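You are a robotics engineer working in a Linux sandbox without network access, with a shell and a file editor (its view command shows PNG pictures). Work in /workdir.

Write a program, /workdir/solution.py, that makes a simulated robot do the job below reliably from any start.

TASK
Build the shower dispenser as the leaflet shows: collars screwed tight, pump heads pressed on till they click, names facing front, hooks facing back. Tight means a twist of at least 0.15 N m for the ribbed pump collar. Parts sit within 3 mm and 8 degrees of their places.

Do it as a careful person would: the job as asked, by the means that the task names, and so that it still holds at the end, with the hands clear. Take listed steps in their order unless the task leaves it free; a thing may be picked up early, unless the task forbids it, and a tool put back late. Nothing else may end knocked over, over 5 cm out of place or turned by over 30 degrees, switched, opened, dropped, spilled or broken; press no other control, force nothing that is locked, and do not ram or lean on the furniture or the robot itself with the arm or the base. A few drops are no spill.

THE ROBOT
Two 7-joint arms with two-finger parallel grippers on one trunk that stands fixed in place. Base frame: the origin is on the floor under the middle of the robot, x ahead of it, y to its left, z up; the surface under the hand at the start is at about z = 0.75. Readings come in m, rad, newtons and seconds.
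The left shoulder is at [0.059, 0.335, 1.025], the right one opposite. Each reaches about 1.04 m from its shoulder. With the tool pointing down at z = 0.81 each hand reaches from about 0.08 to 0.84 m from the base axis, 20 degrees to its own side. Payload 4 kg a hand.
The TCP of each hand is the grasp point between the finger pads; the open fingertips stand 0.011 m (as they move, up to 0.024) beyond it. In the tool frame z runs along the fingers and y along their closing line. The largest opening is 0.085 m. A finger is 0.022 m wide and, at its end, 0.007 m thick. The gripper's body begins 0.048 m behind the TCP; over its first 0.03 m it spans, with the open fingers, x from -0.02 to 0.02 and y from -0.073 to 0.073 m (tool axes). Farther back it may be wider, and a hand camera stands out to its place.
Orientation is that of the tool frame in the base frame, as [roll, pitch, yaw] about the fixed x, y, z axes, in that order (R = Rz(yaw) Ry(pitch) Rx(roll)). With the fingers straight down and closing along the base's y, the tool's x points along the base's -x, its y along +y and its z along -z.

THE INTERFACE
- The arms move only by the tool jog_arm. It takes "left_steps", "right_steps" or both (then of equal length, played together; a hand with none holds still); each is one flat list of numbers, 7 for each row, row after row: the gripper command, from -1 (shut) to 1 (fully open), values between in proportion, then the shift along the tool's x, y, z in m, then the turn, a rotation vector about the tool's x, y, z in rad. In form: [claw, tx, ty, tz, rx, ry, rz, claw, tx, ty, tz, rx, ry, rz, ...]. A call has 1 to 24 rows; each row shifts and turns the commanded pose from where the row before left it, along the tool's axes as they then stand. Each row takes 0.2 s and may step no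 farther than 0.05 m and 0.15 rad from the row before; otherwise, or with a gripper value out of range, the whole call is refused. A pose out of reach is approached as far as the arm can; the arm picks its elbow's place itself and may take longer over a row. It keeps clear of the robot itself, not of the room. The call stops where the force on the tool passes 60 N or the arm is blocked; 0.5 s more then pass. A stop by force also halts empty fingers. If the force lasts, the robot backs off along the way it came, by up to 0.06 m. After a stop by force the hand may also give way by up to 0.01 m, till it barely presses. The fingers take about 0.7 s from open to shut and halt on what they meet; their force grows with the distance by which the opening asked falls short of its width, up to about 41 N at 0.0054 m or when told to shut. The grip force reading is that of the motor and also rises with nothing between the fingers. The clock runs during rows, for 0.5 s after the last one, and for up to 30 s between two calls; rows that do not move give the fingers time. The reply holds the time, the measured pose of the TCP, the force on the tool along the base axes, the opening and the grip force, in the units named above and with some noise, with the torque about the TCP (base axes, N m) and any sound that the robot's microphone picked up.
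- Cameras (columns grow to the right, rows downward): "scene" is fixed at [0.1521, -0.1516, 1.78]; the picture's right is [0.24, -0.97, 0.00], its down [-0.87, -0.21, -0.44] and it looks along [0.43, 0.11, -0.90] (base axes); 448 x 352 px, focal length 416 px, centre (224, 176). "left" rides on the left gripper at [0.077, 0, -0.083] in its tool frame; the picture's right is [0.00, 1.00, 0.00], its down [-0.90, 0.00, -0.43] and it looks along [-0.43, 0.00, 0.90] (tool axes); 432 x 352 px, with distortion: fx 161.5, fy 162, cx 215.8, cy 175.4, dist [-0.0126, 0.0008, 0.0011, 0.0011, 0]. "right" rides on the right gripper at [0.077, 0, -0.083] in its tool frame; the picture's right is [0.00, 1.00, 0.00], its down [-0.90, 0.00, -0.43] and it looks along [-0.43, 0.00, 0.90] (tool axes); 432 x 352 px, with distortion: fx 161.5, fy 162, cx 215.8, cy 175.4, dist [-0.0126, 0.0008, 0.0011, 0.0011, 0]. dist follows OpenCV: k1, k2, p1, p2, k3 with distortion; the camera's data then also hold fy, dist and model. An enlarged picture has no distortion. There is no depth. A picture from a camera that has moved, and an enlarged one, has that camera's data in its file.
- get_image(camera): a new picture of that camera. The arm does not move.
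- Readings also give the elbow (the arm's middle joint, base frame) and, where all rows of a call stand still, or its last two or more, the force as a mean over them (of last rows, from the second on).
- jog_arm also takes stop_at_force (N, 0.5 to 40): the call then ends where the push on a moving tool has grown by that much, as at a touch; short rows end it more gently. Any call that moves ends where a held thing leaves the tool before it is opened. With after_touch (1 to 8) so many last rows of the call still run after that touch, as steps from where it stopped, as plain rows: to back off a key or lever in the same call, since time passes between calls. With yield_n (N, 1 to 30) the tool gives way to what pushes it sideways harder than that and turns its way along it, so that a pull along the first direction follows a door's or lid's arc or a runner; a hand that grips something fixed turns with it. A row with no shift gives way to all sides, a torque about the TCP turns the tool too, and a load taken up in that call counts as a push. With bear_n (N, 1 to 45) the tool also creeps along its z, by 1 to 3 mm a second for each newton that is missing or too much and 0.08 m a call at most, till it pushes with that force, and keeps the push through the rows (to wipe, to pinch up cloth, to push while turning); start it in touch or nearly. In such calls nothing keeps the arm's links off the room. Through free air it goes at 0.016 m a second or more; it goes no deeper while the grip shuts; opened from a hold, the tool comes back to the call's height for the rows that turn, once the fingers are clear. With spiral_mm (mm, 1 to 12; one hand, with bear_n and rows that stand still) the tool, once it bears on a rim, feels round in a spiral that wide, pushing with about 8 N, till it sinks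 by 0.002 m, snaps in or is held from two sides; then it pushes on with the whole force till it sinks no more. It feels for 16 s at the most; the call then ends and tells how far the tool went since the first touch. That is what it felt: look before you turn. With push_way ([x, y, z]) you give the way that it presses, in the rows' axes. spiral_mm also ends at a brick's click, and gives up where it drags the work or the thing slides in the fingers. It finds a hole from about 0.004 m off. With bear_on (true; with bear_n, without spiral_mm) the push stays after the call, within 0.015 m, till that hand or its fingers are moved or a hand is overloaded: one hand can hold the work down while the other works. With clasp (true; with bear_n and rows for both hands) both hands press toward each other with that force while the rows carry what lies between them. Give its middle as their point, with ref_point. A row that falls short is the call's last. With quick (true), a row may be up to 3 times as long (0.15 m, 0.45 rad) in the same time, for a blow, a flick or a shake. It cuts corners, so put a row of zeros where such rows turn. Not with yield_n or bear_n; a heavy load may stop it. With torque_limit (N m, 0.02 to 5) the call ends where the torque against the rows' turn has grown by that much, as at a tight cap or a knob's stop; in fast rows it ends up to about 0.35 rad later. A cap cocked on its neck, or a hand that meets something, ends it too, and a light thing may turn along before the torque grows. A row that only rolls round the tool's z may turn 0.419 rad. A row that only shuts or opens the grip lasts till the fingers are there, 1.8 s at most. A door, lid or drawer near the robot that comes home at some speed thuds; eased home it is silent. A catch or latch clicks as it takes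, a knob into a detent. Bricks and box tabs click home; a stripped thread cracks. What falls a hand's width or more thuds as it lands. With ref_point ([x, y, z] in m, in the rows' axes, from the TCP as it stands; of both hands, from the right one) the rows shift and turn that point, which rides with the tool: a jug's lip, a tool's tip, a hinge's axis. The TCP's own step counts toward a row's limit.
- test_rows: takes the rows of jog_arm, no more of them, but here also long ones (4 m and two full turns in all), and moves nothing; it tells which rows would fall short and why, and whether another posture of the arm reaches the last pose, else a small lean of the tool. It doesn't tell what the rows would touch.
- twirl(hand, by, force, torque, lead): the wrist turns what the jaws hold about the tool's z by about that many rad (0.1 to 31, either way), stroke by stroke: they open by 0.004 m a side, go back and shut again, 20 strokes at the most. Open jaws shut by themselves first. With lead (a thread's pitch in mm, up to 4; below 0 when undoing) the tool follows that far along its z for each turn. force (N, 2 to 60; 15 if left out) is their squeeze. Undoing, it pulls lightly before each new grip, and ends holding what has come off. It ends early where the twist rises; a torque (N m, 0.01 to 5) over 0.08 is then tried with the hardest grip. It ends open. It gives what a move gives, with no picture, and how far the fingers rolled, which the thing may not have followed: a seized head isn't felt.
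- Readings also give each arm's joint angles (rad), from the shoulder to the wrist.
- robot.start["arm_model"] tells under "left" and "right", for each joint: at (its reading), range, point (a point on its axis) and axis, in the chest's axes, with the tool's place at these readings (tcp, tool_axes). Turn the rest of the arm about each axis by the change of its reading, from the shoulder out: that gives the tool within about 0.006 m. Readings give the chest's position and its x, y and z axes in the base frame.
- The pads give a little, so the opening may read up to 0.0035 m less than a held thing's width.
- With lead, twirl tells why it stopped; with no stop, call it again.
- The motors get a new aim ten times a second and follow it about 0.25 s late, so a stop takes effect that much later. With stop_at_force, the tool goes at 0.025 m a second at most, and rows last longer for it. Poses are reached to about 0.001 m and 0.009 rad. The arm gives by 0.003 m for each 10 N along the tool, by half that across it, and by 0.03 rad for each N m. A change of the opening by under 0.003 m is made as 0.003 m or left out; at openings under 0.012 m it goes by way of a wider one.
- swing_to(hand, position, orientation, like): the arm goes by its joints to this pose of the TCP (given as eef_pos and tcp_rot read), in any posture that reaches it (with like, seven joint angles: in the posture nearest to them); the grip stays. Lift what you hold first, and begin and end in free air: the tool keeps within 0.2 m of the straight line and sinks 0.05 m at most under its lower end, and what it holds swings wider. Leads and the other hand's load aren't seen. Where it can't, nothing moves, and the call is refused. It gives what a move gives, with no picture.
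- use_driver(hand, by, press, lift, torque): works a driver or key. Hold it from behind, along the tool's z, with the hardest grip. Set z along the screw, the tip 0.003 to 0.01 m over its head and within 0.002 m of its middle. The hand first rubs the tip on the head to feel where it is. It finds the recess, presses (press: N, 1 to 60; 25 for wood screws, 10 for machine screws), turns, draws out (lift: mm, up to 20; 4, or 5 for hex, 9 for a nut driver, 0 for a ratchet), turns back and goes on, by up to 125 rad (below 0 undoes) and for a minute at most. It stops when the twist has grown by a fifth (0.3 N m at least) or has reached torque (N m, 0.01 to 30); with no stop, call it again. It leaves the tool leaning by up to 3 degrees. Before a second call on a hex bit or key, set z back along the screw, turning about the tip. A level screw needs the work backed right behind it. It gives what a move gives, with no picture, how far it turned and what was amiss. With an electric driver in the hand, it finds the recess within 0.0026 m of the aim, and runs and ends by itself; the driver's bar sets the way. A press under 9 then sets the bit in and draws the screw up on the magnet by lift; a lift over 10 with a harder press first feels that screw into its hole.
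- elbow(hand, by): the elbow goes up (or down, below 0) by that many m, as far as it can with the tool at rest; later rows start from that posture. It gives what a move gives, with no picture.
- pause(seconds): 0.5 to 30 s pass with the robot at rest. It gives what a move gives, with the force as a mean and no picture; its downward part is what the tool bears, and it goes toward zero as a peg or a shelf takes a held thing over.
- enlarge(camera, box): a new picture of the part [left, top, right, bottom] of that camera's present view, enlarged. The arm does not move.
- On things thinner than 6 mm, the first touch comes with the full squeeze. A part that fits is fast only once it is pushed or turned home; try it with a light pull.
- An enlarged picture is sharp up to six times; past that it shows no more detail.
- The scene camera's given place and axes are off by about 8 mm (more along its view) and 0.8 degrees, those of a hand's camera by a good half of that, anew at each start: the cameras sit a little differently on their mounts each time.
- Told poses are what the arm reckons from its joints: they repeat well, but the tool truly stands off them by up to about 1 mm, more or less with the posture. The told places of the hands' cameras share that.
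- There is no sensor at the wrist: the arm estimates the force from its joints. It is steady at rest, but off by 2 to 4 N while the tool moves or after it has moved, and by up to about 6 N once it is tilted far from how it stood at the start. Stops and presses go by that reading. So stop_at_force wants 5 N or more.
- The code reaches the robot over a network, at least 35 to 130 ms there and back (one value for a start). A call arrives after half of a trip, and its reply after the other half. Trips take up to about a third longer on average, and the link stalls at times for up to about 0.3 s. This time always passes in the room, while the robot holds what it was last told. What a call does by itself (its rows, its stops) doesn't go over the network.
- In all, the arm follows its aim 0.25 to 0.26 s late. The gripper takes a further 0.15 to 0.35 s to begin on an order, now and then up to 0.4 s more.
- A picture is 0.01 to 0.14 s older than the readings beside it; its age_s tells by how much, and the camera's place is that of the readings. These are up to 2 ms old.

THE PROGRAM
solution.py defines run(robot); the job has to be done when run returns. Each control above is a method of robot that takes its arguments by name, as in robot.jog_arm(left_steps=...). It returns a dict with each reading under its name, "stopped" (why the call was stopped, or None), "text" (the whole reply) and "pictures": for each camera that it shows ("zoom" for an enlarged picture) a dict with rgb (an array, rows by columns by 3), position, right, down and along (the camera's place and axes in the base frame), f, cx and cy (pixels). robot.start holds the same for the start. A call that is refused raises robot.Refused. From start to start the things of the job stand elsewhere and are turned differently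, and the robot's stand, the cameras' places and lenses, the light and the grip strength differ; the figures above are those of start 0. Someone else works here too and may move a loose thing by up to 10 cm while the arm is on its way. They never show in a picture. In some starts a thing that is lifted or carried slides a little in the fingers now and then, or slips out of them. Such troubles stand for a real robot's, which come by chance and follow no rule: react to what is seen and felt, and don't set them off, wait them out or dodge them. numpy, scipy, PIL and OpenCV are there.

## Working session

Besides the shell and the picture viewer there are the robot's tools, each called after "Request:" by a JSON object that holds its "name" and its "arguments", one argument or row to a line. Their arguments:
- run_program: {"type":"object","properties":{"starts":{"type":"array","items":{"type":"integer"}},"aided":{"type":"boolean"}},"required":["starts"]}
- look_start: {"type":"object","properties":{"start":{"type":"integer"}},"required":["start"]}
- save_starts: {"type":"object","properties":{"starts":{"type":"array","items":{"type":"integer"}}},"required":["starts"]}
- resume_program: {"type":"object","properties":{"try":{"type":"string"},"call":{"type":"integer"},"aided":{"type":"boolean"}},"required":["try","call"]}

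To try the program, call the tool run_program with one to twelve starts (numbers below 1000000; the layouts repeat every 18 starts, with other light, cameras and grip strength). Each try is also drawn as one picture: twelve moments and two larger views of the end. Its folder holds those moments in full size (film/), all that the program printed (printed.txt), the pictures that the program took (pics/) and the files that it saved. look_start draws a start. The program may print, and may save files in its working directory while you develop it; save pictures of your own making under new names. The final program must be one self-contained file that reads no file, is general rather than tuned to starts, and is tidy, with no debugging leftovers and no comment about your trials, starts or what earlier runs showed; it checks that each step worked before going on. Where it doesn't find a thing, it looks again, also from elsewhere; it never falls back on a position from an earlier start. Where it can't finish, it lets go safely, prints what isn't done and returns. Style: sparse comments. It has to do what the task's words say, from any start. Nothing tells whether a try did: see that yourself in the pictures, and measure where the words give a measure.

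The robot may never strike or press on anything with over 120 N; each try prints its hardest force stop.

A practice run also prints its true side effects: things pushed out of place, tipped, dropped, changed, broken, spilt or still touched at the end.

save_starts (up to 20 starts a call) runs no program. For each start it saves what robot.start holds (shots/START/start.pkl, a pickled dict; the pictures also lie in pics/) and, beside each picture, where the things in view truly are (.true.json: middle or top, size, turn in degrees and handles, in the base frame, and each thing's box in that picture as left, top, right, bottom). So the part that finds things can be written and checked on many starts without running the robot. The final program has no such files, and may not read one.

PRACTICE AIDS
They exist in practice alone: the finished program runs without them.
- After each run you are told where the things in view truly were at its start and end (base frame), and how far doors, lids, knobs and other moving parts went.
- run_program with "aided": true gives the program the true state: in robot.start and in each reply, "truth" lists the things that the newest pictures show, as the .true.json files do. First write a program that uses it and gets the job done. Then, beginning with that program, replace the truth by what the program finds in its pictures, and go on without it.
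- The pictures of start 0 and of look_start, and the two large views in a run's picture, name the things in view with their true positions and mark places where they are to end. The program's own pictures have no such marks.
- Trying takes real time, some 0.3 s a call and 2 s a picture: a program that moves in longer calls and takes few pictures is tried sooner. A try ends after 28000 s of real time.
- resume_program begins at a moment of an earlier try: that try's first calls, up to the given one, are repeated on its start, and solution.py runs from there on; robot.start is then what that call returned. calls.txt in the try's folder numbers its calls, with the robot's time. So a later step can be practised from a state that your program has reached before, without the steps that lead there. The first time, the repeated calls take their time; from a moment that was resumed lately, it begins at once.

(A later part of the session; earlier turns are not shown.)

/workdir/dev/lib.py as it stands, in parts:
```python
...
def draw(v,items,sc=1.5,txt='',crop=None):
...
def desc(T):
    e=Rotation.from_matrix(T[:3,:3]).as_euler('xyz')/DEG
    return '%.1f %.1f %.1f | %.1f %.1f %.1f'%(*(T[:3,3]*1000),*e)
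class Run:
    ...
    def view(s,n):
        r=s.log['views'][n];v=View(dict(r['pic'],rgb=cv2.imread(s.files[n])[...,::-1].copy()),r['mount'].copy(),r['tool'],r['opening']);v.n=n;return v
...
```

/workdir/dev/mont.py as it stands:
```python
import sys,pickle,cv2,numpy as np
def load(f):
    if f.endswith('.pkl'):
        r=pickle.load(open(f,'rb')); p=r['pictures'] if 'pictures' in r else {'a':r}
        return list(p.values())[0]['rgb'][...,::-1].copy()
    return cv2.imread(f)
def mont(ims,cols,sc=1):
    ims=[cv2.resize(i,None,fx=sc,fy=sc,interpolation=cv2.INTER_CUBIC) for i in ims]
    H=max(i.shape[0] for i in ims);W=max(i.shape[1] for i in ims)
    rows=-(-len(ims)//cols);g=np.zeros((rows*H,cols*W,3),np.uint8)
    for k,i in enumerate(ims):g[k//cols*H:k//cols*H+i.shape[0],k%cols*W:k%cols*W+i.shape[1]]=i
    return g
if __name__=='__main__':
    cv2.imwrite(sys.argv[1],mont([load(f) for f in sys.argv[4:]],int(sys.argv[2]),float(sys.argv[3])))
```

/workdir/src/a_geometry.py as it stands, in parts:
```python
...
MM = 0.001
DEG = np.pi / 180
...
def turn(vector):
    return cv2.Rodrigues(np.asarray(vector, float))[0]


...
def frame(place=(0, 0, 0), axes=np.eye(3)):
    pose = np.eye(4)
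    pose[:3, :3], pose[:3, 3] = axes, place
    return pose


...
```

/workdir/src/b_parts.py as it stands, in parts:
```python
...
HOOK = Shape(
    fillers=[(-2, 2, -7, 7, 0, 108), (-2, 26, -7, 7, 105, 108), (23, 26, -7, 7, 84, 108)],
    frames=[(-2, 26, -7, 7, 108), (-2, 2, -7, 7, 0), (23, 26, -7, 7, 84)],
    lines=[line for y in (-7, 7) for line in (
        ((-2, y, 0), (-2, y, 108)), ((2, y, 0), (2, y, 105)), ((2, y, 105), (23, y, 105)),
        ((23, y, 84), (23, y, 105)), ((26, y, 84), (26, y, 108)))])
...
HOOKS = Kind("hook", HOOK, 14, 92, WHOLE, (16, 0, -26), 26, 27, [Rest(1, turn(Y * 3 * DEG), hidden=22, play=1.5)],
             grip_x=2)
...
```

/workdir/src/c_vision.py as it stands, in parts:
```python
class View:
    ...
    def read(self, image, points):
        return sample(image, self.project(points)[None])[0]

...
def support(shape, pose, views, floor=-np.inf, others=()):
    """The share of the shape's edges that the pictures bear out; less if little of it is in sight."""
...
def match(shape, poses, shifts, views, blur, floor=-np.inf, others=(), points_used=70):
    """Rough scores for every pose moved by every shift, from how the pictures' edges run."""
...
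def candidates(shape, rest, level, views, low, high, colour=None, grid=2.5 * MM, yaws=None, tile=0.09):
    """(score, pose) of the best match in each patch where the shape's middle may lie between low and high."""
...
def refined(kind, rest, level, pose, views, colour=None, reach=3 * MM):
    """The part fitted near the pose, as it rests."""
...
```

```bash
cd /workdir && cat src/e_job.py; cat dev/tail.py dev/build.py dev/lib.py dev/show.py
```

```text
def corners(centre, half):
    return np.asarray(centre) + np.array(list(itertools.product((-1, 1), repeat=3))) * half


class Job:
    def __init__(self, robot):
        self.link = Link(robot)
        self.left, self.right = Hand(self.link, "left"), Hand(self.link, "right")
        self.parts = []

    # Getting about

    def level(self, hand):
        return hand.base[2, 3] - BASE_HEIGHT

    def travel(self, hand, target, load=None):
        """Up, across and down, over whatever stands near the way. load: the held part's points in the tool frame."""
        start, end = hand.aim[:3, 3], target[:3, 3]
        way = (end - start)[:2]
        height = hand.base[2, 3] + (0.135 if load is None else 0.04)
        points = np.array([[0, 0, 0.025]]) if load is None else np.vstack([load, [0, 0, 0.025]])
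        hang = max(-(points @ pose[2, :3]).min() for pose in (hand.aim, target))
        for part in self.parts:
            if part.pose is not None:
                offset = part.middle[:2] - start[:2]
                t = np.clip(offset @ way / max(way @ way, 1e-9), 0, 1)
                if np.linalg.norm(offset - t * way) < 0.13:
                    height = max(height, part.cloud[:, 2].max() + 0.012 + hang)
        height = max(height, hand.base[2, 3] + 0.012 + hang, min(start[2], end[2]))
        up = shifted(hand.aim, Z * max(0, height - start[2]))
        over = shifted(target, Z * max(0, height - end[2]))
        hand.go(up, over, target, step=0.04 if load is None else 0.025)

    def park(self, hand):
        self.travel(hand, downward(apply(hand.base, [-0.06, hand.side * 0.33, 0.22]), hand.side * 0.3))

    # Finding the base, the order and the parts

    def find_base(self):
        hands = (self.left, self.right)
        level = 0.76
        for attempt in range(3):
            views = [hand.look(corners([0.56, hand.pose[1, 3] - hand.side * 0.18, level], [0.15, 0.3, 0]))
                     for hand in hands]
            guesses = candidates(BASE, Rest(34), level, views, (0.36, -0.4), (0.76, 0.4), grid=5 * MM,
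                                 yaws=np.arange(-30, 31, 3) * DEG, tile=0.2)
            for _, pose in guesses[:4]:
                poses = [fit(BASE, pose, [view], [0.01, 0.01, 0.01, 0.02, 0.02, 0.05], reach=8 * MM) for view in views]
                if max(support(BASE, pose, [view]) for pose, view in zip(poses, views)) > 0.5:
                    self.left.base, self.right.base = (frame(p[:3, 3], turn(Z * heading(p))) for p in poses)
                    return
            for hand in hands:
                hand.go(downward([0.52 + 0.06 * attempt, hand.side * 0.2, 1.05]))
        raise Trouble("the base isn't found")

    def calibrate(self, hand):
        """Finds the base and the camera's mount together, from round the base and a touch on its top."""
        views, seen = [], []
        yaw = heading(hand.base)
        for place, twist in (((0.02, 0, 0.11), HALF), ((0.02, 0, 0.11), QUARTER), ((0.02, 0, 0.11), 0),
                             ((0.07, -0.06, 0.06), 0), ((0.07, 0.06, 0.06), 0)):
            target = downward(apply(hand.base, place), yaw + hand.side * twist)
            hand.go(target) if views else self.travel(hand, target)
            view = hand.look(apply(hand.base, BASE.cloud))
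            steps = np.arange(-16, 17, 2) * MM
            shifts = np.array(list(itertools.product(steps, steps, (-8 * MM, -4 * MM, 0, 4 * MM, 8 * MM))))
            pose = shifted(hand.base, shifts[match(BASE, [hand.base], shifts, [view], MM, points_used=300).argmax()])
            pose = fit(BASE, pose, [view], [5 * MM] * 3 + [0.02] * 3, reach=4 * MM)
            if support(BASE, pose, [view]) > 0.45:
                views.append(view)
                seen.append(apply(inverse(view.camera) @ pose, BASE.cloud[::10]))
        if len(views) < 3:
            raise Trouble("the base isn't seen well enough")

        def misfit(x):
            wanted = apply(frame(x[6:9], turn(Z * x[9])), BASE.cloud[::10])
            gaps = [apply(v.told @ frame(x[:3], turn(x[3:6])), p) - wanted for v, p in zip(views, seen)]
            return np.r_[np.ravel(gaps) / MM, x[:3] / (4 * MM), x[3:6] / 0.01]

        x = least_squares(misfit, np.r_[hand.mount, hand.base[:3, 3], yaw], x_scale=MM).x
        hand.mount[:], hand.base = x[:6], frame(x[6:9], turn(Z * x[9]))
        hand.grip(0)
        hand.go(downward(apply(hand.base, [-0.012, 0.11, 0.06]), yaw),
                downward(apply(hand.base, [-0.012, 0.11, 0.036]), yaw))
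        if not hand.feel(-0.024 * Z, 5, 1.5 * MM):
            raise Trouble("the base isn't felt")
        rise = hand.pose[2, 3] - finger_reach(0) + 0.2 * MM - hand.base[2, 3]
        hand.go(shifted(hand.aim, 0.06 * Z))
        hand.mount[:3] += rise * views[0].told[2, :3]
        hand.base = fit(BASE, shifted(hand.base, rise * Z), views, [2 * MM, 2 * MM, 0, 0, 0, 0.01], reach=2 * MM,
                        mount_spread=[2 * MM] * 3 + [0.01] * 3)
        if support(BASE, hand.base, views) < 0.45:
            raise Trouble("the camera can't be calibrated")

    def read_leaflet(self, hand):
        """The colours from left to right, by the largest drawing that shows the three side by side."""
        for aside, height in ((-0.06, 0.15), (0.04, 0.18), (-0.14, 0.2)):
            lean = turn(Z * heading(hand.base)) @ turn(-0.5 * Y) @ DOWN
            self.travel(hand, frame(apply(hand.base, [0.06, aside, height]), lean))
            view = hand.look(apply(hand.base, corners([0.21, 0, 0], [0.03, 0.22, 0.04])))
            blobs = []
            for colour in COLOURS:
                _, _, stats, centres = cv2.connectedComponentsWithStats(np.uint8(view.tinted[colour]))
                blobs.append([(colour, c, max(s[2:4])) for s, c in zip(stats[1:], centres[1:]) if s[4] > 30])
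            rows = []
            for three in itertools.product(*blobs):
                names, centres, sizes = zip(*sorted(three, key=lambda blob: -blob[1][0]))
                size, (first, second) = np.mean(sizes), np.diff(centres, axis=0)
                if (np.ptp(sizes) < 0.3 * size and np.linalg.norm(first - second) < 0.3 * size
                        and size < -first[0] < 2 * size and abs(first[1]) < 0.5 * size):
                    rows.append((size, names))
            if rows:
                return max(rows)[1]
        raise Trouble("the leaflet can't be read")

    def overview(self, hand, low, high, height=0.2):
        """Pictures from above that cover a stretch of the table."""
        views, level = [], self.level(hand)
        low, high = np.asarray(low), np.asarray(high)
        count = np.ceil((high - low) / (0.24, 0.24)).astype(int)
        for i, k in itertools.product(*map(range, count)):
            x, y = low + (high - low) * (np.array([i, count[1] - 1 - k if i % 2 else k]) + 0.5) / count
            self.travel(hand, downward([min(x + 0.04, hand.base[0, 3] + 0.16), y, level + height]))
            views.append(hand.look(corners([x, y, level], [0.11, 0.17, 0]), 0))
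        return views

    def survey(self, hand, wanted):
        """Finds the parts on the hand's side of the base."""
        x, y = hand.base[:2, 3]
        ends = sorted((y + hand.side * 0.11, y + hand.side * 0.57))
        low, high = (x - 0.19, ends[0]), (x + 0.27, ends[1])
        hand.grip(0.085)
        views = self.overview(hand, low, high)
        for kind, colour, count in wanted:
            found = spot(kind, self.level(hand), views, low, high, colour)
            self.parts += [part for part in found[:count] if part.quality > 0.3]

    # Handling

    def obstacles(self, hand, but):
        things = [(p.kind.shape, p.pose) for p in self.parts if p is not but and p.pose is not None]
        return things + [(BASE, hand.base)]

    def clearance(self, hand, part, pose, opening):
        """How far the gripper stays from other things as it comes in along its z."""
        boxes = np.array(gripper_boxes(opening)) * MM
        points = np.vstack([list(itertools.product(*(np.linspace(a, b, 5) for a, b in box.reshape(3, 2))))
                            for box in boxes])
        points = apply(pose, np.vstack([points, points - 0.02 * Z]))
        return min(shape.gap(apply(inverse(at), points)).min() for shape, at in self.obstacles(hand, part))

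    def grasp_for(self, hand, part):
        """The tool's pose for taking the part from its top, and the room that it leaves."""
        kind, options = part.kind, []
        opening = kind.width + 14 * MM
        place = [kind.grip_x, 0, kind.tips + finger_reach(kind.width)]
        for twist in np.arange(0, WHOLE, kind.period or QUARTER / 3):
            pose = part.pose @ downward(place, twist)
            yaw = hand.side * hand.attitude(pose)[1]
            if -0.45 < yaw < 5:
                room = self.clearance(hand, part, pose, opening)
                wish = QUARTER if kind is BOTTLES else 0
                options.append((min(room, 8 * MM) - abs(yaw - wish) * MM, room, twist, pose))
        if not options:
            raise Trouble(f"the {part} can't be reached")
        _, room, _, pose = max(options, key=lambda option: option[0])
        return pose, room

    def look_closely(self, hand, part):
        view = hand.look(part.cloud[part.cloud[:, 2] > self.level(hand) + part.rest.hidden], 12 * MM)
        again = refined(part.kind, part.rest, self.level(hand), part.pose, [view], part.colour)
        if again.quality > 0.4:
            part.pose = again.pose
        return again.quality > 0.4

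    def pick(self, hand, part):
        """Takes the part and returns its pose in the tool frame."""
        kind = part.kind
        grasp, _ = self.grasp_for(hand, part)
        hand.grip(kind.width + 14 * MM)
        over = part.cloud[:, 2].max() + 0.045 - grasp[2, 3]
        self.travel(hand, shifted(grasp, -over * grasp[:3, 2]))
        if not self.look_closely(hand, part):
            raise Trouble(f"the {part} isn't where it was")
        grasp, _ = self.grasp_for(hand, part)
        hand.go(shifted(grasp, -(over - 0.012) * grasp[:3, 2]))
        if hand.feel(grasp[:3, 3] - hand.aim[:3, 3], step=5 * MM):
            raise Trouble(f"something is in the way to the {part}")
        hand.trim(np.zeros(3), grasp[:3, 3], 0.5 * MM)
        hand.grip(0)
        if abs(hand.opening - kind.width) > 3 * MM:
            raise Trouble(f"the {part} isn't gripped")
        hold = inverse(hand.pose) @ part.pose
        hold[1, 3] -= apply(hold, [kind.grip_x, 0, kind.tips + 0.01])[1]
        part.pose = None
        hold = self.look_in_hand(hand, part, hold)
        lift = max(0.012, part.rest.hidden + 0.008)
        hand.go(shifted(hand.aim, lift * (hand.pose @ hold)[:3, 2]), step=8 * MM)
        return hold

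    def look_in_hand(self, hand, part, hold):
        shape, tool = part.kind.shape, hand.pose
        view = hand.look(apply(tool @ hold, shape.cloud))
        spread = [0.7 * MM, 0.3 * MM, 0.3 * MM, 0.005, 0.02 if part.kind is HOOKS else 0.005, 0.005]
        pose = fit(shape, tool @ hold, [view], spread, tool[:3, :3], 1.5 * MM, pivot=apply(tool, 0.015 * Z))
        return inverse(tool) @ pose

    def seat_for(self, hand, kind, column):
        place = kind.seat + Y * column * (113 if kind is HOOKS else PITCH) * MM
        for part in self.parts:
            if part.seated and part.column == column and kind in (SEALS, PUMPS, COLLARS, HEADS):
                if part.kind in (BOTTLES, SEALS, PUMPS, COLLARS):
                    place[:2] = part.in_base[:2]
        return hand.base @ frame(place)

    def tool_for(self, hand, kind, hold, seat):
        """The tool's pose that brings the held part to its seat, turned as suits the wrist."""
        wish = hand.side * QUARTER if kind is BOTTLES else 0
        poses = [seat @ frame(axes=turn(Z * twist)) @ inverse(hold)
                 for twist in np.arange(0, WHOLE, kind.period or DEG)]
        return min(poses, key=lambda pose: abs(hand.attitude(pose)[1] - wish))

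    def height_over(self, hand, hold, seat):
        return (hand.pose @ hold)[2, 3] - seat[2, 3]

    def lower_in(self, hand, part, hold, seat, inside):
        """Lowers the held part, trying round about if it meets a rim, till it is within `inside` of its seat."""
        rings = [(0, 1), (0.7, 6), (1.4, 8), (2.2, 10)]
        offsets = [r * MM * turn(Z * WHOLE * (k + i / 2) / n)[:, 0] for i, (r, n) in enumerate(rings) for k in range(n)]
        for offset in offsets:
            hand.trim(hold[:3, 3], seat[:3, 3] + offset)
            hand.feel(-Z * (self.height_over(hand, hold, seat) + 4 * MM))
            if self.height_over(hand, hold, seat) < inside:
                return
            hand.send([shifted(hand.aim, 2.5 * MM * Z)] * 2)
        raise Trouble(f"the {part} doesn't go in")

    def screw(self, hand):
        for _ in range(3):
            reply = self.link.do("twirl", hand=hand.name, by=15, force=15, torque=0.25, lead=3)
            hand.aim, hand.claw = hand.pose, hand.opening / 0.0425 - 1
            if reply["stopped"] or reply["fingers rolled"] < 14:
                return

    def put(self, hand, part, hold, column):
        kind = part.kind
        seat = self.seat_for(hand, kind, column)
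        clear = (kind.entry + (17 if kind is COLLARS else 8) * MM) * Z
        self.travel(hand, shifted(self.tool_for(hand, kind, hold, seat), clear), apply(hold, kind.shape.cloud))
        hold = self.look_in_hand(hand, part, hold)
        hand.go(shifted(self.tool_for(hand, kind, hold, seat), clear - 4 * MM * Z))
        inside = {PUMPS: 34 * MM, COLLARS: 9 * MM, HEADS: 6.5 * MM, SEALS: 3 * MM}.get(kind, 2.5 * MM)
        self.lower_in(hand, part, hold, seat, inside)
        if kind in (PUMPS, HEADS):
            hand.feel(-Z * (self.height_over(hand, hold, seat) + 0.03), 30, 3 * MM)
        if kind is COLLARS:
            self.screw(hand)
        else:
            hand.grip(kind.width + 8 * MM)
        part.pose, part.seated, part.column = hand.pose @ hold, True, column
        top = part.cloud[:, 2].max()
        hand.go(shifted(hand.aim, Z * (top + 0.045 - hand.aim[2, 3])), step=0.015)
        self.inspect(hand, part, seat)

    def inspect(self, hand, part, seat):
        kind = part.kind
        floor = seat[2, 3] + kind.hidden
        cloud = apply(seat, kind.shape.cloud)
        view = hand.look(cloud[cloud[:, 2] > floor])
        spread = [MM, MM, 0.4 * MM, 0.01, 0.03 if kind is HOOKS else 0.01, 0.03 if kind.period else 0]
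        part.pose = fit(kind.shape, seat, [view], spread, floor=floor)
        part.quality = support(kind.shape, part.pose, [view], floor)
        part.in_base = apply(inverse(hand.base) @ part.pose, [0, 0, max(kind.hidden, 0)])

    def mount_part(self, hand, kind, column, colour=None):
        loose = [p for p in self.parts if p.kind is kind and p.colour == colour and not p.seated]
        if not loose:
            raise Trouble(f"no {kind.name} is found")
        part = max(loose, key=lambda p: p.middle[1] * -hand.side)
        self.put(hand, part, self.pick(hand, part), column)

    def build(self):
        left, right = self.left, self.right
        self.find_base()
        self.park(left)
        self.calibrate(right)
        order = self.read_leaflet(right)
        self.survey(right, [(PUMPS, None, 3), (COLLARS, None, 3), (HEADS, None, 3), (HOOKS, None, 2)])
        self.park(right)
        self.calibrate(left)
        self.survey(left, [(kind, colour, 1) for kind in (PLATES, BOTTLES) for colour in order] + [(SEALS, None, 3)])
        for kind in (PLATES, BOTTLES):
            for column, colour in zip((1, 0, -1), order):
                self.mount_part(left, kind, column, colour)
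        for column in (-1, 0, 1):
            self.mount_part(left, SEALS, column)
        self.park(left)
        for kind in (PUMPS, COLLARS, HEADS):
            for column in (1, 0, -1):
                self.mount_part(right, kind, column)
        for column in (1, -1):
            self.mount_part(right, HOOKS, column)
        self.park(right)


def run(robot):
    try:
        Job(robot).build()
    except Trouble as trouble:
        print("Not done:", trouble)


# ---- dev logging ----
import pickle as _pk, time as _tm
np.set_printoptions(precision=1, suppress=True, linewidth=200)
_LOG = {'views': [], 'fits': [], 'truth': []}; _S = {'calls': 0, 'depth': 0, 'last': None}
_NAMES = {id(v): k for k, v in list(globals().items()) if isinstance(v, Shape)}
def _d(T):
    if T is None: return 'None'
    return '[%.1f %.1f %.1f|%.1f %.1f %.1f]' % (*(T[:3, 3] * 1000), *(Rotation.from_matrix(T[:3, :3]).as_euler('xyz') / DEG))
def _f(x):
    if isinstance(x, Part): return f'{x}{_d(x.pose)}q{x.quality:.2f}'
    if isinstance(x, Hand): return x.name[0]
    if isinstance(x, Kind): return x.name
    if isinstance(x, np.ndarray): return _d(x) if x.shape == (4, 4) else (str(x * 1000) if x.size < 7 else '..')
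    if isinstance(x, (list, tuple)): return '(' + ' '.join(_f(v) for v in x[:5]) + ')'
    if isinstance(x, float): return '%.4f' % x
    if isinstance(x, (View, Rest)): return type(x).__name__[0]
    return str(x)
def _say(*a): print('%d/%d' % (_S['calls'], len(_LOG['views'])), ' ' * _S['depth'] + ' '.join(map(str, a)))
_init = View.__init__
def _vinit(self, picture, mount, tool, opening):
    _init(self, picture, mount, tool, opening); self.n = len(_LOG['views'])
    _LOG['views'].append(dict(pic={k: v for k, v in picture.items() if k != 'rgb'}, mount=mount, tool=tool, opening=opening))
View.__init__ = _vinit
_sup = support
def support(shape, pose, views, floor=-np.inf, others=()):
    q = _sup(shape, pose, views, floor, others)
    _LOG['fits'].append(dict(shape=_NAMES.get(id(shape)), pose=pose, views=[v.n for v in views], floor=floor, q=q)); return q
_spot = spot
def spot(kind, *a, **k):
    t = _tm.process_time(); r = _spot(kind, *a, **k); _say('spot %.1fs' % (_tm.process_time() - t), _f(r[:5])); return r
class _Rob:
    def __init__(s, r): s.r = r; s.start = r.start; s.Refused = r.Refused
    def __getattr__(s, n):
        def call(**k):
            rep = getattr(s.r, n)(**k); _S['calls'] += 1
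            if n == 'enlarge':
                _LOG['truth'].append(rep.get('truth'))
            h = k.get('hand') or ('left' if 'left_steps' in k else 'right')
            extra = [l[:200] for l in rep['text'].split('\n') if not l.startswith(('left_', 'right_', 'chest', 'clock', 'left joints', 'right joints', 'truth'))] if n != 'enlarge' else []
            if extra or 'stop_at_force' in k and k['stop_at_force'] > 10:
                _say('>', n, k.get('stop_at_force', ''), np.array(rep[h + '_eef_pos']) * 1000, 'w%.1f' % (rep[h + '_opening'] * 1000), 'F', rep[h + '_contact_force'], ['touch' if 'changed by as much' in l else l for l in extra])
            return rep
        return call
def _wrap(cls, name, before=False):
    fn = getattr(cls, name, None)
    if fn is None: return
    def w(self, *a, **k):
        if before: _say('*' + name, *map(_f, a), 't=%.0f' % self.link.readings.get('clock', 0))
        _S['depth'] += 1
        try: r = fn(self, *a, **k)
        except Trouble as e:
            _say('!!', name, e); raise
        finally: _S['depth'] -= 1
        if not before: _say(name, *map(_f, a), '->', _f(r))
        if name == 'calibrate': _say('mount', a[0].mount * 1000, 'base', _d(a[0].base))
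        return r
    setattr(cls, name, w)
for _n in ('calibrate', 'read_leaflet', 'look_closely', 'look_in_hand', 'inspect', 'lower_in', 'screw', 'press_home', 'check_base', 'reads_right'): _wrap(Job, _n)
for _n in ('mount_part', 'pick', 'put', 'search', 'stand_up', 'set_aside', 'set_down', 'recover'): _wrap(Job, _n, True)
_run = run
def run(robot):
    t = _tm.time()
    try: _run(_Rob(robot))
    finally:
        _pk.dump(_LOG, open('log.pkl', 'wb')); print('\n' * 700 + 'real %.0f cpu %.0f' % (_tm.time() - t, _tm.process_time()))
import glob,sys
s=''.join(open(f).read() for f in sorted(glob.glob('/workdir/src/*.py')))
if 'final' not in sys.argv: s+=open('/workdir/dev/tail.py').read()
for f in sys.argv[1:]:
    if f!='final': s+=open(f).read()
compile(s,'s','exec');open('/workdir/solution.py','w').write(s)
import glob,pickle,sys
sys.path.insert(0,'/workdir/dev')
from mont import mont
for _f in sorted(glob.glob('/workdir/src/*.py')): exec(compile(open(_f).read(),_f,'exec'))
np.set_printoptions(precision=2,suppress=True,linewidth=160)
M1={'right':np.array([.06,.13,3.36,-3.67,-4.6,-6.2])/1e3,'left':np.array([-.79,1.6,-1.34,-4.11,-4.77,-5.03])/1e3}
M1['right'][:3]-=np.array([0,-.43,.903])*0.0017
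def oldview(f,h,opening=0.085):
    r=pickle.load(open(f,'rb'));p=r['pictures']['zoom']
    if 'readings' in r:
        d=r['readings'];T=frame(d[h+'_eef_pos'],Rotation.from_euler('xyz',d[h+'_tcp_rot']).as_matrix());opening=d[h+'_opening']
    else:
        A=np.c_[p['right'],p['down'],p['along']]@np.array([[0,1,0],[-.9029,0,-.4298],[-.4298,0,.9029]]);T=frame(p['position']-A@[.077,0,-.083],A)
    return View(p,M1[h],T,opening)
def draw(v,items,sc=1.5,txt='',crop=None):
    im=cv2.resize(v.rgb[...,::-1],None,fx=sc,fy=sc,interpolation=cv2.INTER_CUBIC);im=(255*(im/255.)**0.75).astype(np.uint8)
    for it in items:
        shape,pose=it[:2];kw=it[2] if len(it)>2 else {}
        P,_=v.edges_of(shape,pose,**kw)
        if len(P):
            uv=(v.project(apply(pose,P))+.5)*sc-.5
            for u in uv:cv2.circle(im,(int(round(u[0])),int(round(u[1]))),1,(255,0,255),-1)
    if crop and len(P):
        c=(uv.min(0)+uv.max(0))/2;im=cv2.getRectSubPix(im,crop,(float(c[0]),float(c[1])))
    cv2.putText(im,txt,(3,14),0,.45,(0,255,255),1)
    return im
def desc(T):
    e=Rotation.from_matrix(T[:3,:3]).as_euler('xyz')/DEG
    return '%.1f %.1f %.1f | %.1f %.1f %.1f'%(*(T[:3,3]*1000),*e)
class Run:
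    def __init__(s,d):
        s.d=glob.glob(f'/workdir/runs/{d}*')[0];s.log=pickle.load(open(s.d+'/log.pkl','rb'));s.files=sorted(glob.glob(s.d+'/pics/*_zoom.png'))
        s.files=s.files[len(s.files)-len(s.log['views']):]
    def view(s,n):
        r=s.log['views'][n];v=View(dict(r['pic'],rgb=cv2.imread(s.files[n])[...,::-1].copy()),r['mount'].copy(),r['tool'],r['opening']);v.n=n;return v
    def show(s,n,sc=1.0,top=1):
        F=sorted([f for f in s.log['fits'] if n in f['views']],key=lambda f:-f['q'])[:top]
        return draw(s.view(n),[(globals()[f['shape']],f['pose'],dict(floor=f['floor'])) for f in F if f['shape']],sc,f"{n} "+' '.join('%s %.2f'%(f['shape'],f['q']) for f in F[:1]))
# show.py RUN cols scale views... (ranges a-b allowed) -> tmp/a.png
exec(open('/workdir/dev/lib.py').read())
r=Run(sys.argv[1]);ns=[]
for a in sys.argv[4:]:
    p=list(map(int,a.split('-')));ns+=range(p[0],p[-1]+1)
cv2.imwrite('/workdir/tmp/a.png',mont([r.show(n,float(sys.argv[3])) for n in ns],int(sys.argv[2])))
```

```bash
cd /workdir && grep -v '^$' runs/008_start1/printed.txt | cut -c1-260 | head -120; ls runs/008_start1
```

```text
17/7  > jog_arm 5 [528.5  86.  818. ] w0.0 F [-0.5, 2.0, 2.9] ['touch']
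18/7 calibrate r -> None
18/7 mount [ 0.1  0.9  1.5 -4.2 -5.4 -4.7] base [540.9 -23.6 794.2|0.0 0.0 -0.0]
20/8 read_leaflet r -> (orange green blue)
29/12 spot 1.8s (pump[438.9 -293.4 762.4|0.2 0.2 0.0]q0.75 pump[439.4 -214.0 762.5|-0.2 -0.1 0.0]q0.72 pump[439.3 -373.9 762.5|-0.2 -0.0 0.0]q0.64 pump[553.4 -221.1 762.5|0.1 -0.1 -0.0]q0.37 pump[497.9 -285.4 762.2|0.0 -0.1 -0.0]q0.30)
29/12 spot 1.3s (collar[589.2 -213.7 760.3|0.0 -0.0 -0.0]q0.68 collar[589.2 -293.7 760.6|-0.0 -0.0 0.0]q0.67 collar[589.4 -373.4 760.5|0.0 -0.0 -0.0]q0.55 collar[442.4 -203.6 759.9|0.0 -0.0 -0.0]q0.53 collar[441.8 -306.9 759.9|0.0 0.0 0.0]q0.30)
29/12 spot 6.9s (pump head[519.3 -213.7 760.3|0.0 -0.0 0.2]q0.66 pump head[519.0 -373.8 761.5|0.0 0.0 -0.2]q0.61 pump head[519.2 -293.8 761.0|0.0 0.0 -1.2]q0.60 pump head[445.6 -203.3 760.2|-0.0 0.0 126.3]q0.47 pump head[664.8 -325.8 760.2|0.0 -0.0 -118.3]q0.2
29/12 spot 4.9s (hook[742.1 -232.8 760.8|0.4 3.2 2.5]q0.57 hook[550.6 -445.0 761.2|-5.0 1.7 169.7]q0.41 hook[682.4 -446.1 761.1|-1.7 2.6 -174.4]q0.30 hook[595.6 -446.5 761.3|1.4 3.1 0.6]q0.25 hook[408.2 -447.3 761.1|1.0 2.9 0.4]q0.25)
46/17  > jog_arm 5 [528.8  84.8 817.6] w0.0 F [0.0, 1.6, 0.4] ['touch']
47/17 calibrate l -> None
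47/17 mount [-0.9  1.4 -1.1 -4.8 -4.9 -2.6] base [540.8 -24.2 793.8|0.0 0.0 -0.0]
56/21 spot 1.0s (orange name plate[453.9 156.2 761.8|0.2 -0.3 0.2]q0.65 orange name plate[663.5 398.3 761.9|0.4 -0.2 172.5]q0.40 orange name plate[685.8 417.6 761.8|-0.0 0.6 82.8]q0.36 orange name plate[716.3 396.8 762.0|0.1 -0.2 164.5]q0.28 orange name plate[
56/21 spot 0.8s (green name plate[453.9 315.8 761.6|-0.1 -0.3 -0.4]q0.58 green name plate[647.2 126.6 761.8|-0.1 -0.1 90.2]q0.41 green name plate[645.6 164.9 761.9|-0.2 -0.1 82.7]q0.40 green name plate[671.5 176.2 761.8|0.1 0.1 82.7]q0.10 green name plate[732.
56/21 spot 0.9s (blue name plate[453.8 233.0 761.8|-0.0 -0.2 -0.0]q0.68 blue name plate[642.9 296.1 761.5|-0.0 0.9 12.8]q0.34 blue name plate[618.8 279.1 761.7|0.1 -0.0 133.8]q0.26)
56/21 spot 5.1s (orange bottle[687.9 394.7 761.0|-0.2 -0.3 1.5]q0.69)
56/21 spot 3.9s (green bottle[648.8 155.5 760.0|-0.1 0.3 0.6]q0.65)
56/21 spot 4.7s (blue bottle[621.8 291.8 760.8|0.1 0.2 14.3]q0.60)
56/21 spot 1.3s (neck seal[533.2 155.7 769.9|-0.0 -0.0 0.0]q0.71 neck seal[533.5 315.7 769.6|-0.0 0.0 -0.0]q0.69 neck seal[657.6 140.6 769.6|0.0 0.0 0.0]q0.69 neck seal[533.4 235.6 770.0|0.0 0.0 0.0]q0.58 neck seal[709.5 382.7 769.6|0.0 0.0 0.0]q0.37)
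56/21 *mount_part l name plate 1 orange t=104
56/21  *pick l orange name plate[453.9 156.2 761.8|0.2 -0.3 0.2]q0.65 t=104
59/22   look_closely l orange name plate[454.0 155.8 761.2|0.1 0.4 0.1]q0.65 -> True
65/23   look_in_hand l orange name plateNoneq0.65 [0.5 -0.1 44.2|179.8 -0.2 180.0] -> [0.4 0.2 44.3|179.9 -0.3 180.0]
66/23  *put l orange name plateNoneq0.65 [0.4 0.2 44.3|179.9 -0.3 180.0] 1 t=135
68/24   look_in_hand l orange name plateNoneq0.65 [0.4 0.2 44.3|179.9 -0.3 180.0] -> [-0.7 0.2 44.4|179.9 0.3 180.0]
75/24    > jog_arm 6 [492.9  43.1 823.3] w40.0 F [0.5, 0.2, -0.2] ['touch']
82/24    > jog_arm 6 [493.5  43.5 822.8] w40.0 F [-0.2, 0.1, -0.2] ['touch']
89/24    > jog_arm 6 [492.7  44.4 823. ] w40.0 F [0.7, 0.5, 0.0] ['touch']
96/24    > jog_arm 6 [493.   44.5 823.1] w40.0 F [-0.3, 0.8, 0.1] ['touch']
99/24    > jog_arm 6 [492.9  43.5 822.9] w40.0 F [0.0, -0.7, 0.4] ['touch']
106/24    > jog_arm 6 [493.6  42.9 809.2] w40.0 F [0.6, 0.0, 0.9] ['touch']
106/24   lower_in l orange name plateNoneq0.65 [-0.7 0.2 44.4|179.9 0.3 180.0] [493.8 43.8 765.8|0.0 0.0 -0.0] 0.0025 -> None
109/25   inspect l orange name plate[493.2 43.4 765.3|0.1 -0.1 0.0]q0.88 [493.8 43.8 765.8|0.0 0.0 -0.0] -> None
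109/25 *mount_part l name plate 0 green t=183
109/25  *pick l green name plate[453.9 315.8 761.6|-0.1 -0.3 -0.4]q0.58 t=183
112/26   look_closely l green name plate[454.1 315.5 761.2|-0.1 0.1 -0.1]q0.58 -> True
116/27   look_in_hand l green name plateNoneq0.58 [-0.1 -0.1 43.7|179.9 -0.0 179.9] -> [-0.2 0.1 43.8|179.9 0.1 179.9]
117/27  *put l green name plateNoneq0.58 [-0.2 0.1 43.8|179.9 0.1 179.9] 0 t=195
119/28   look_in_hand l green name plateNoneq0.58 [-0.2 0.1 43.8|179.9 0.1 179.9] -> [-0.8 0.3 44.0|180.0 0.7 180.0]
125/28    > jog_arm 6 [493.7 -24.3 809.3] w40.0 F [1.2, 0.9, 0.5] ['touch']
125/28   lower_in l green name plateNoneq0.58 [-0.8 0.3 44.0|180.0 0.7 180.0] [493.8 -24.2 765.8|0.0 0.0 -0.0] 0.0025 -> None
128/29   inspect l green name plate[493.6 -24.2 765.4|-0.1 0.0 -0.1]q0.85 [493.8 -24.2 765.8|0.0 0.0 -0.0] -> None
128/29 *mount_part l name plate -1 blue t=210
128/29  *pick l blue name plate[453.8 233.0 761.8|-0.0 -0.2 -0.0]q0.68 t=210
131/30   look_closely l blue name plate[453.9 235.6 761.2|-0.0 0.3 -0.0]q0.68 -> True
138/31   look_in_hand l blue name plateNoneq0.68 [0.4 -0.1 44.4|179.9 -0.2 -180.0] -> [0.0 0.1 44.3|180.0 -0.2 -179.9]
139/31  *put l blue name plateNoneq0.68 [0.0 0.1 44.3|180.0 -0.2 -179.9] -1 t=225
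141/32   look_in_hand l blue name plateNoneq0.68 [0.0 0.1 44.3|180.0 -0.2 -179.9] -> [-0.8 0.0 44.5|-180.0 0.4 -179.8]
148/32    > jog_arm 6 [493.  -91.9 823.5] w40.0 F [0.1, 1.2, 0.5] ['touch']
155/32    > jog_arm 6 [493.7 -91.7 815.2] w40.0 F [1.4, -0.1, -0.6] ['touch']
160/32    > jog_arm 6 [493.3 -91.4 809.8] w40.0 F [-0.1, 1.0, 0.7] ['touch']
160/32   lower_in l blue name plateNoneq0.68 [-0.8 0.0 44.5|-180.0 0.4 -179.8] [493.8 -92.2 765.8|0.0 0.0 -0.0] 0.0025 -> None
163/33   inspect l blue name plate[492.5 -91.6 765.3|-0.2 -0.1 -0.4]q0.86 [493.8 -92.2 765.8|0.0 0.0 -0.0] -> None
163/33 *mount_part l bottle 1 orange t=255
163/33  *pick l orange bottle[687.9 394.7 761.0|-0.2 -0.3 1.5]q0.69 t=255
166/34   look_closely l orange bottle[688.3 395.3 760.5|0.5 -0.5 2.3]q0.69 -> True
171/35   look_in_hand l orange bottleNoneq0.69 [0.4 -0.0 61.4|-180.0 0.0 -89.9] -> [0.5 1.4 61.4|-180.0 -0.4 -89.8]
172/35  *put l orange bottleNoneq0.69 [0.5 1.4 61.4|-180.0 -0.4 -89.8] 1 t=270
175/36   look_in_hand l orange bottleNoneq0.69 [0.5 1.4 61.4|-180.0 -0.4 -89.8] -> [0.8 1.1 61.4|-179.9 -0.3 -90.0]
179/36    > jog_arm 6 [541.5  44.7 829.9] w46.0 F [0.6, 1.2, -0.3] ['touch']
179/36   lower_in l orange bottleNoneq0.69 [0.8 1.1 61.4|-179.9 -0.3 -90.0] [540.8 43.8 767.8|0.0 0.0 -0.0] 0.0025 -> None
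182/37   inspect l orange bottle[540.8 45.1 768.3|1.0 -0.2 0.2]q0.71 [540.8 43.8 767.8|0.0 0.0 -0.0] -> None
182/37 *mount_part l bottle 0 green t=286
182/37  *pick l green bottle[648.8 155.5 760.0|-0.1 0.3 0.6]q0.65 t=286
185/38   look_closely l green bottle[649.2 156.4 760.3|0.5 -0.4 0.5]q0.65 -> True
194/39   look_in_hand l green bottleNoneq0.65 [-0.3 -0.2 61.6|-179.8 0.2 -89.6] -> [0.4 0.6 61.8|-179.8 0.3 -89.6]
195/39  *put l green bottleNoneq0.65 [0.4 0.6 61.8|-179.8 0.3 -89.6] 0 t=303
197/40   look_in_hand l green bottleNoneq0.65 [0.4 0.6 61.8|-179.8 0.3 -89.6] -> [0.4 0.7 61.8|-179.9 0.2 -89.8]
199/40    > jog_arm 6 [541.9 -23.  852.5] w46.0 F [0.4, 2.1, -1.7] ['touch']
206/40    > jog_arm 6 [542.1 -22.9 852.6] w46.0 F [0.1, 1.5, -0.9] ['touch']
213/40    > jog_arm 6 [541.5 -22.8 830.4] w46.0 F [-0.6, 0.0, 0.1] ['touch']
213/40   lower_in l green bottleNoneq0.65 [0.4 0.7 61.8|-179.9 0.2 -89.8] [540.8 -24.2 767.8|0.0 0.0 -0.0] 0.0025 -> None
216/41   inspect l green bottle[540.4 -22.6 768.3|1.0 -0.1 0.4]q0.72 [540.8 -24.2 767.8|0.0 0.0 -0.0] -> None
216/41 *mount_part l bottle -1 blue t=331
216/41  *pick l blue bottle[621.8 291.8 760.8|0.1 0.2 14.3]q0.60 t=331
219/42   look_closely l blue bottle[622.0 292.2 760.8|0.5 -0.5 14.0]q0.60 -> True
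223/43   look_in_hand l blue bottleNoneq0.60 [0.7 -0.2 60.6|-179.8 0.2 -89.6] -> [1.2 1.0 60.9|-179.6 0.1 -89.6]
224/43  *put l blue bottleNoneq0.60 [1.2 1.0 60.9|-179.6 0.1 -89.6] -1 t=343
227/44   look_in_hand l blue bottleNoneq0.60 [1.2 1.0 60.9|-179.6 0.1 -89.6] -> [1.1 1.1 61.2|-179.6 -0.1 -89.7]
234/44    > jog_arm 6 [541.6 -90.7 852.2] w46.0 F [0.3, 0.7, -0.3] ['touch']
241/44    > jog_arm 6 [542.6 -90.7 829.5] w46.0 F [0.2, -0.1, 1.1] ['touch']
241/44   lower_in l blue bottleNoneq0.60 [1.1 1.1 61.2|-179.6 -0.1 -89.7] [540.8 -92.2 767.8|0.0 0.0 -0.0] 0.0025 -> None
244/45   inspect l blue bottle[541.7 -91.4 768.4|1.0 -0.1 0.1]q0.72 [540.8 -92.2 767.8|0.0 0.0 -0.0] -> None
244/45 *mount_part l neck seal -1 t=370
244/45  *pick l neck seal[657.6 140.6 769.6|0.0 0.0 0.0]q0.69 t=370
247/46   look_closely l neck seal[657.6 140.6 769.6|0.0 0.0 0.0]q0.69 -> False
247/46   !! pick the neck seal isn't where it was
247/46  !! mount_part the neck seal isn't where it was
Not done: the neck seal isn't where it was
real 486 cpu 37
calls.txt
film
film.png
log.pkl
pics
printed.txt
solution.py
```

```bash
cd /workdir && python3 dev/show.py 008 2 1.2 8-11 && cat dev/mont.py && ls runs/008_start1/pics | head -8 && python3 -c "
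import json,glob
d=json.load(open(glob.glob('shots/1/pics/*scene.true.json')[0]))
print(type(d))
for t in (d if isinstance(d,list) else d['things']): print(t)
" | cut -c1-200 | head -30
```

```text
import sys,pickle,cv2,numpy as np
def load(f):
    if f.endswith('.pkl'):
        r=pickle.load(open(f,'rb')); p=r['pictures'] if 'pictures' in r else {'a':r}
        return list(p.values())[0]['rgb'][...,::-1].copy()
    return cv2.imread(f)
def mont(ims,cols,sc=1):
    ims=[cv2.resize(i,None,fx=sc,fy=sc,interpolation=cv2.INTER_CUBIC) for i in ims]
    H=max(i.shape[0] for i in ims);W=max(i.shape[1] for i in ims)
    rows=-(-len(ims)//cols);g=np.zeros((rows*H,cols*W,3),np.uint8)
    for k,i in enumerate(ims):g[k//cols*H:k//cols*H+i.shape[0],k%cols*W:k%cols*W+i.shape[1]]=i
    return g
if __name__=='__main__':
    cv2.imwrite(sys.argv[1],mont([load(f) for f in sys.argv[4:]],int(sys.argv[2]),float(sys.argv[3])))
000_left.json
000_left.png
000_right.json
000_right.png
000_scene.json
000_scene.png
001_zoom.json
001_zoom.png
<class 'dict'>
{'name': 'orange dispenser bottle', 'centre': [0.689, 0.394, 0.803], 'size': [0.046, 0.046, 0.086], 'yaw': 2.0, 'tilt': 0, 'foot_top_z': [0.76, 0.846], 'box': [28, 185, 53, 214]}
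{'name': 'neck seal', 'centre': [0.535, 0.315, 0.775], 'size': [0.022, 0.022, 0.01], 'yaw': -90.0, 'tilt': 0, 'foot_top_z': [0.77, 0.78]}
{'name': 'dispenser pump', 'centre': [0.44, -0.215, 0.814], 'size': [0.024, 0.024, 0.104], 'yaw': -90.0, 'tilt': 0, 'foot_top_z': [0.762, 0.866], 'box': [321, 209, 332, 220]}
{'name': 'orange name plate', 'centre': [0.455, 0.155, 0.78], 'size': [0.04, 0.004, 0.036], 'yaw': -90.0, 'tilt': 0, 'foot_top_z': [0.762, 0.798], 'box': [153, 259, 172, 269]}
{'name': 'green dispenser bottle', 'centre': [0.65, 0.155, 0.803], 'size': [0.046, 0.046, 0.086], 'yaw': -90.0, 'tilt': 0, 'foot_top_z': [0.76, 0.846], 'box': [128, 168, 155, 200]}
{'name': 'neck seal', 'centre': [0.535, 0.235, 0.775], 'size': [0.022, 0.022, 0.01], 'yaw': -90.0, 'tilt': 0, 'foot_top_z': [0.77, 0.78], 'box': [115, 236, 126, 247]}
{'name': 'dispenser pump', 'centre': [0.44, -0.295, 0.814], 'size': [0.024, 0.024, 0.104], 'yaw': -90.0, 'tilt': 0, 'foot_top_z': [0.762, 0.866], 'box': [355, 198, 366, 210]}
{'name': 'green name plate', 'centre': [0.455, 0.315, 0.78], 'size': [0.04, 0.004, 0.036], 'yaw': -90.0, 'tilt': 0, 'foot_top_z': [0.762, 0.798], 'box': [80, 281, 101, 291]}
{'name': 'blue dispenser bottle', 'centre': [0.623, 0.291, 0.803], 'size': [0.046, 0.046, 0.086], 'yaw': -166.0, 'tilt': 0, 'foot_top_z': [0.76, 0.846]}
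{'name': 'neck seal', 'centre': [0.535, 0.155, 0.775], 'size': [0.022, 0.022, 0.01], 'yaw': -90.0, 'tilt': 0, 'foot_top_z': [0.77, 0.78], 'box': [149, 226, 160, 237]}
{'name': 'dispenser pump', 'centre': [0.44, -0.375, 0.814], 'size': [0.024, 0.024, 0.104], 'yaw': -90.0, 'tilt': 0, 'foot_top_z': [0.762, 0.866], 'box': [387, 188, 399, 200]}
{'name': 'blue name plate', 'centre': [0.455, 0.235, 0.78], 'size': [0.04, 0.004, 0.036], 'yaw': -90.0, 'tilt': 0, 'foot_top_z': [0.762, 0.798], 'box': [117, 270, 138, 280]}
{'name': 'hanging hook', 'centre': [0.679, -0.255, 0.814], 'size': [0.014, 0.028, 0.108], 'yaw': -90.0, 'tilt': 3, 'foot_top_z': [0.76, 0.869], 'box': [299, 107, 310, 137]}
{'name': 'hanging hook', 'centre': [0.679, -0.335, 0.814], 'size': [0.014, 0.028, 0.108], 'yaw': -90.0, 'tilt': 3, 'foot_top_z': [0.76, 0.869]}
{'name': 'ribbed pump collar', 'centre': [0.59, -0.215, 0.769], 'size': [0.031, 0.033, 0.018], 'yaw': -90.0, 'tilt': 0, 'foot_top_z': [0.76, 0.777], 'box': [290, 161, 304, 176]}
{'name': 'pump head', 'centre': [0.507, -0.215, 0.77], 'size': [0.025, 0.05, 0.02], 'yaw': -90.0, 'tilt': 0, 'foot_top_z': [0.76, 0.78], 'box': [303, 188, 316, 208]}
```

View /workdir/tmp/a.png

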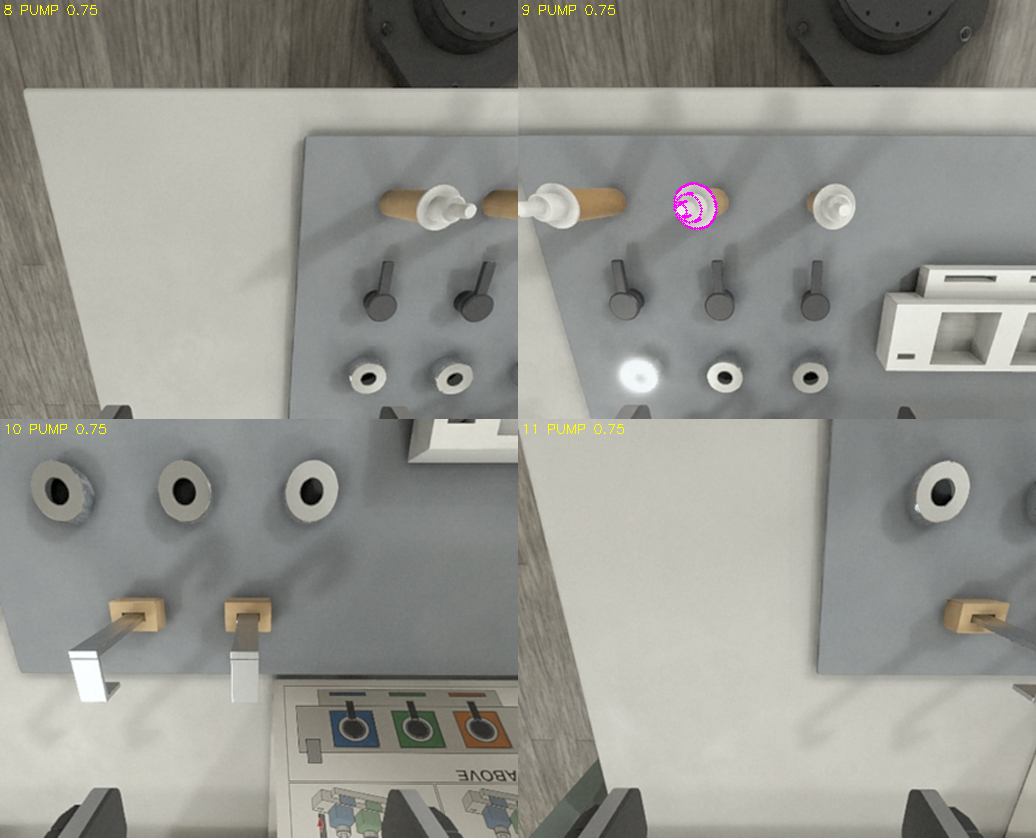

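```bash
cd /workdir && cat > tmp/t.py <<'E'
exec(open('/workdir/dev/lib.py').read())
r=Run('008');V=[r.view(n) for n in range(8,12)]
level=0.7602
for y in (-.254,-.334):
    p=frame([.664,y,level+.001],turn(Y*3*DEG))
    q=refined(HOOKS,HOOKS.rests[0],level,p,V)
    print(desc(q.pose),q.quality,[support(HOOK,q.pose,[v],level+.022) for v in V],match(HOOK,[q.pose],np.zeros((1,3)),V,1.25*MM,level+.022))
    if y>-.3: im1=draw(V[2],[(HOOK,q.pose,dict(floor=level+.022))],2,crop=(300,400))
    else: im2=draw(V[2],[(HOOK,q.pose,dict(floor=level+.022))],2,crop=(300,400))
C=candidates(HOOK,HOOKS.rests[0],level,V,(.35,-.59),(.81,-.13))
for s,p in C[:40]: print('%.2f'%s,desc(p))
cv2.imwrite('tmp/a.png',mont([im1,im2],2))
E
python3 tmp/t.py
```

```text
665.0 -253.5 760.2 | 0.1 2.5 -0.7 0.6527254798615553 [0.0, 0.0, np.float64(0.6527254798615553), 0.0] [[0.46]]
663.7 -334.0 760.6 | 0.1 2.9 0.4 0.5748468215833887 [0.0, 0.0, np.float64(0.6092781292202996), np.float64(0.5184553886032512)] [[0.37]]
0.58 534.6 -452.5 761.2 | 0.0 3.0 0.0
0.56 524.6 -452.5 761.2 | 0.0 3.0 0.0
0.56 752.1 -232.5 761.2 | 0.0 3.0 0.0
0.55 489.4 -117.8 761.2 | 0.0 3.0 -106.7
0.55 545.3 -451.8 761.2 | 0.0 3.0 173.3
0.54 742.1 -232.5 761.2 | 0.0 3.0 0.0
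0.53 540.3 -448.2 761.2 | 0.0 3.0 -173.3
0.53 722.1 -235.0 761.2 | 0.0 3.0 0.0
0.52 502.8 -448.2 761.2 | 0.0 3.0 -173.3
0.52 492.8 -448.2 761.2 | 0.0 3.0 -173.3
0.52 405.1 -449.0 761.2 | -0.0 3.0 -13.3
0.51 420.1 -449.0 761.2 | -0.0 3.0 -13.3
0.48 682.8 -450.7 761.2 | 0.0 3.0 -173.3
0.48 637.1 -450.0 761.2 | 0.0 3.0 0.0
0.48 609.6 -450.0 761.2 | 0.0 3.0 0.0
0.47 392.3 -387.4 761.2 | 0.0 3.0 -80.0
0.47 478.4 -124.7 761.2 | 0.0 3.0 -93.3
0.46 742.6 -233.5 761.2 | 0.0 3.0 13.3
0.45 475.9 -114.7 761.2 | 0.0 3.0 -93.3
0.44 752.6 -233.5 761.2 | 0.0 3.0 13.3
0.43 792.8 -215.7 761.2 | 0.0 3.0 -173.3
0.42 395.8 -455.2 761.2 | 0.0 3.0 -53.3
0.40 787.8 -129.1 761.2 | 0.0 3.0 -146.7
0.40 445.8 -272.7 761.2 | 0.0 3.0 -53.3
0.39 675.5 -303.7 761.2 | 0.0 3.0 133.3
0.39 392.3 -345.1 761.2 | -0.0 3.0 80.0
0.38 392.3 -124.9 761.2 | 0.0 3.0 -80.0
0.38 500.3 -279.3 761.2 | 0.0 3.0 173.3
0.38 795.3 -585.9 761.2 | 0.0 3.0 146.7
0.37 707.7 -153.3 761.2 | 0.0 3.0 120.0
0.37 665.3 -239.1 761.2 | 0.0 3.0 -146.7
0.37 397.1 -402.5 761.2 | 0.0 3.0 0.0
0.36 500.3 -240.7 761.2 | 0.0 3.0 -173.3
0.36 636.4 -228.4 761.2 | -0.0 3.0 -66.7
0.36 701.4 -144.1 761.2 | 0.0 3.0 66.7
0.36 598.9 -213.4 761.2 | -0.0 3.0 -66.7
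0.35 785.1 -229.0 761.2 | -0.0 3.0 -13.3
0.35 695.2 -116.7 761.2 | 0.0 3.0 -120.0
0.35 784.6 -230.0 761.2 | 0.0 3.0 0.0
0.34 542.8 -179.1 761.2 | 0.0 3.0 -146.7
```

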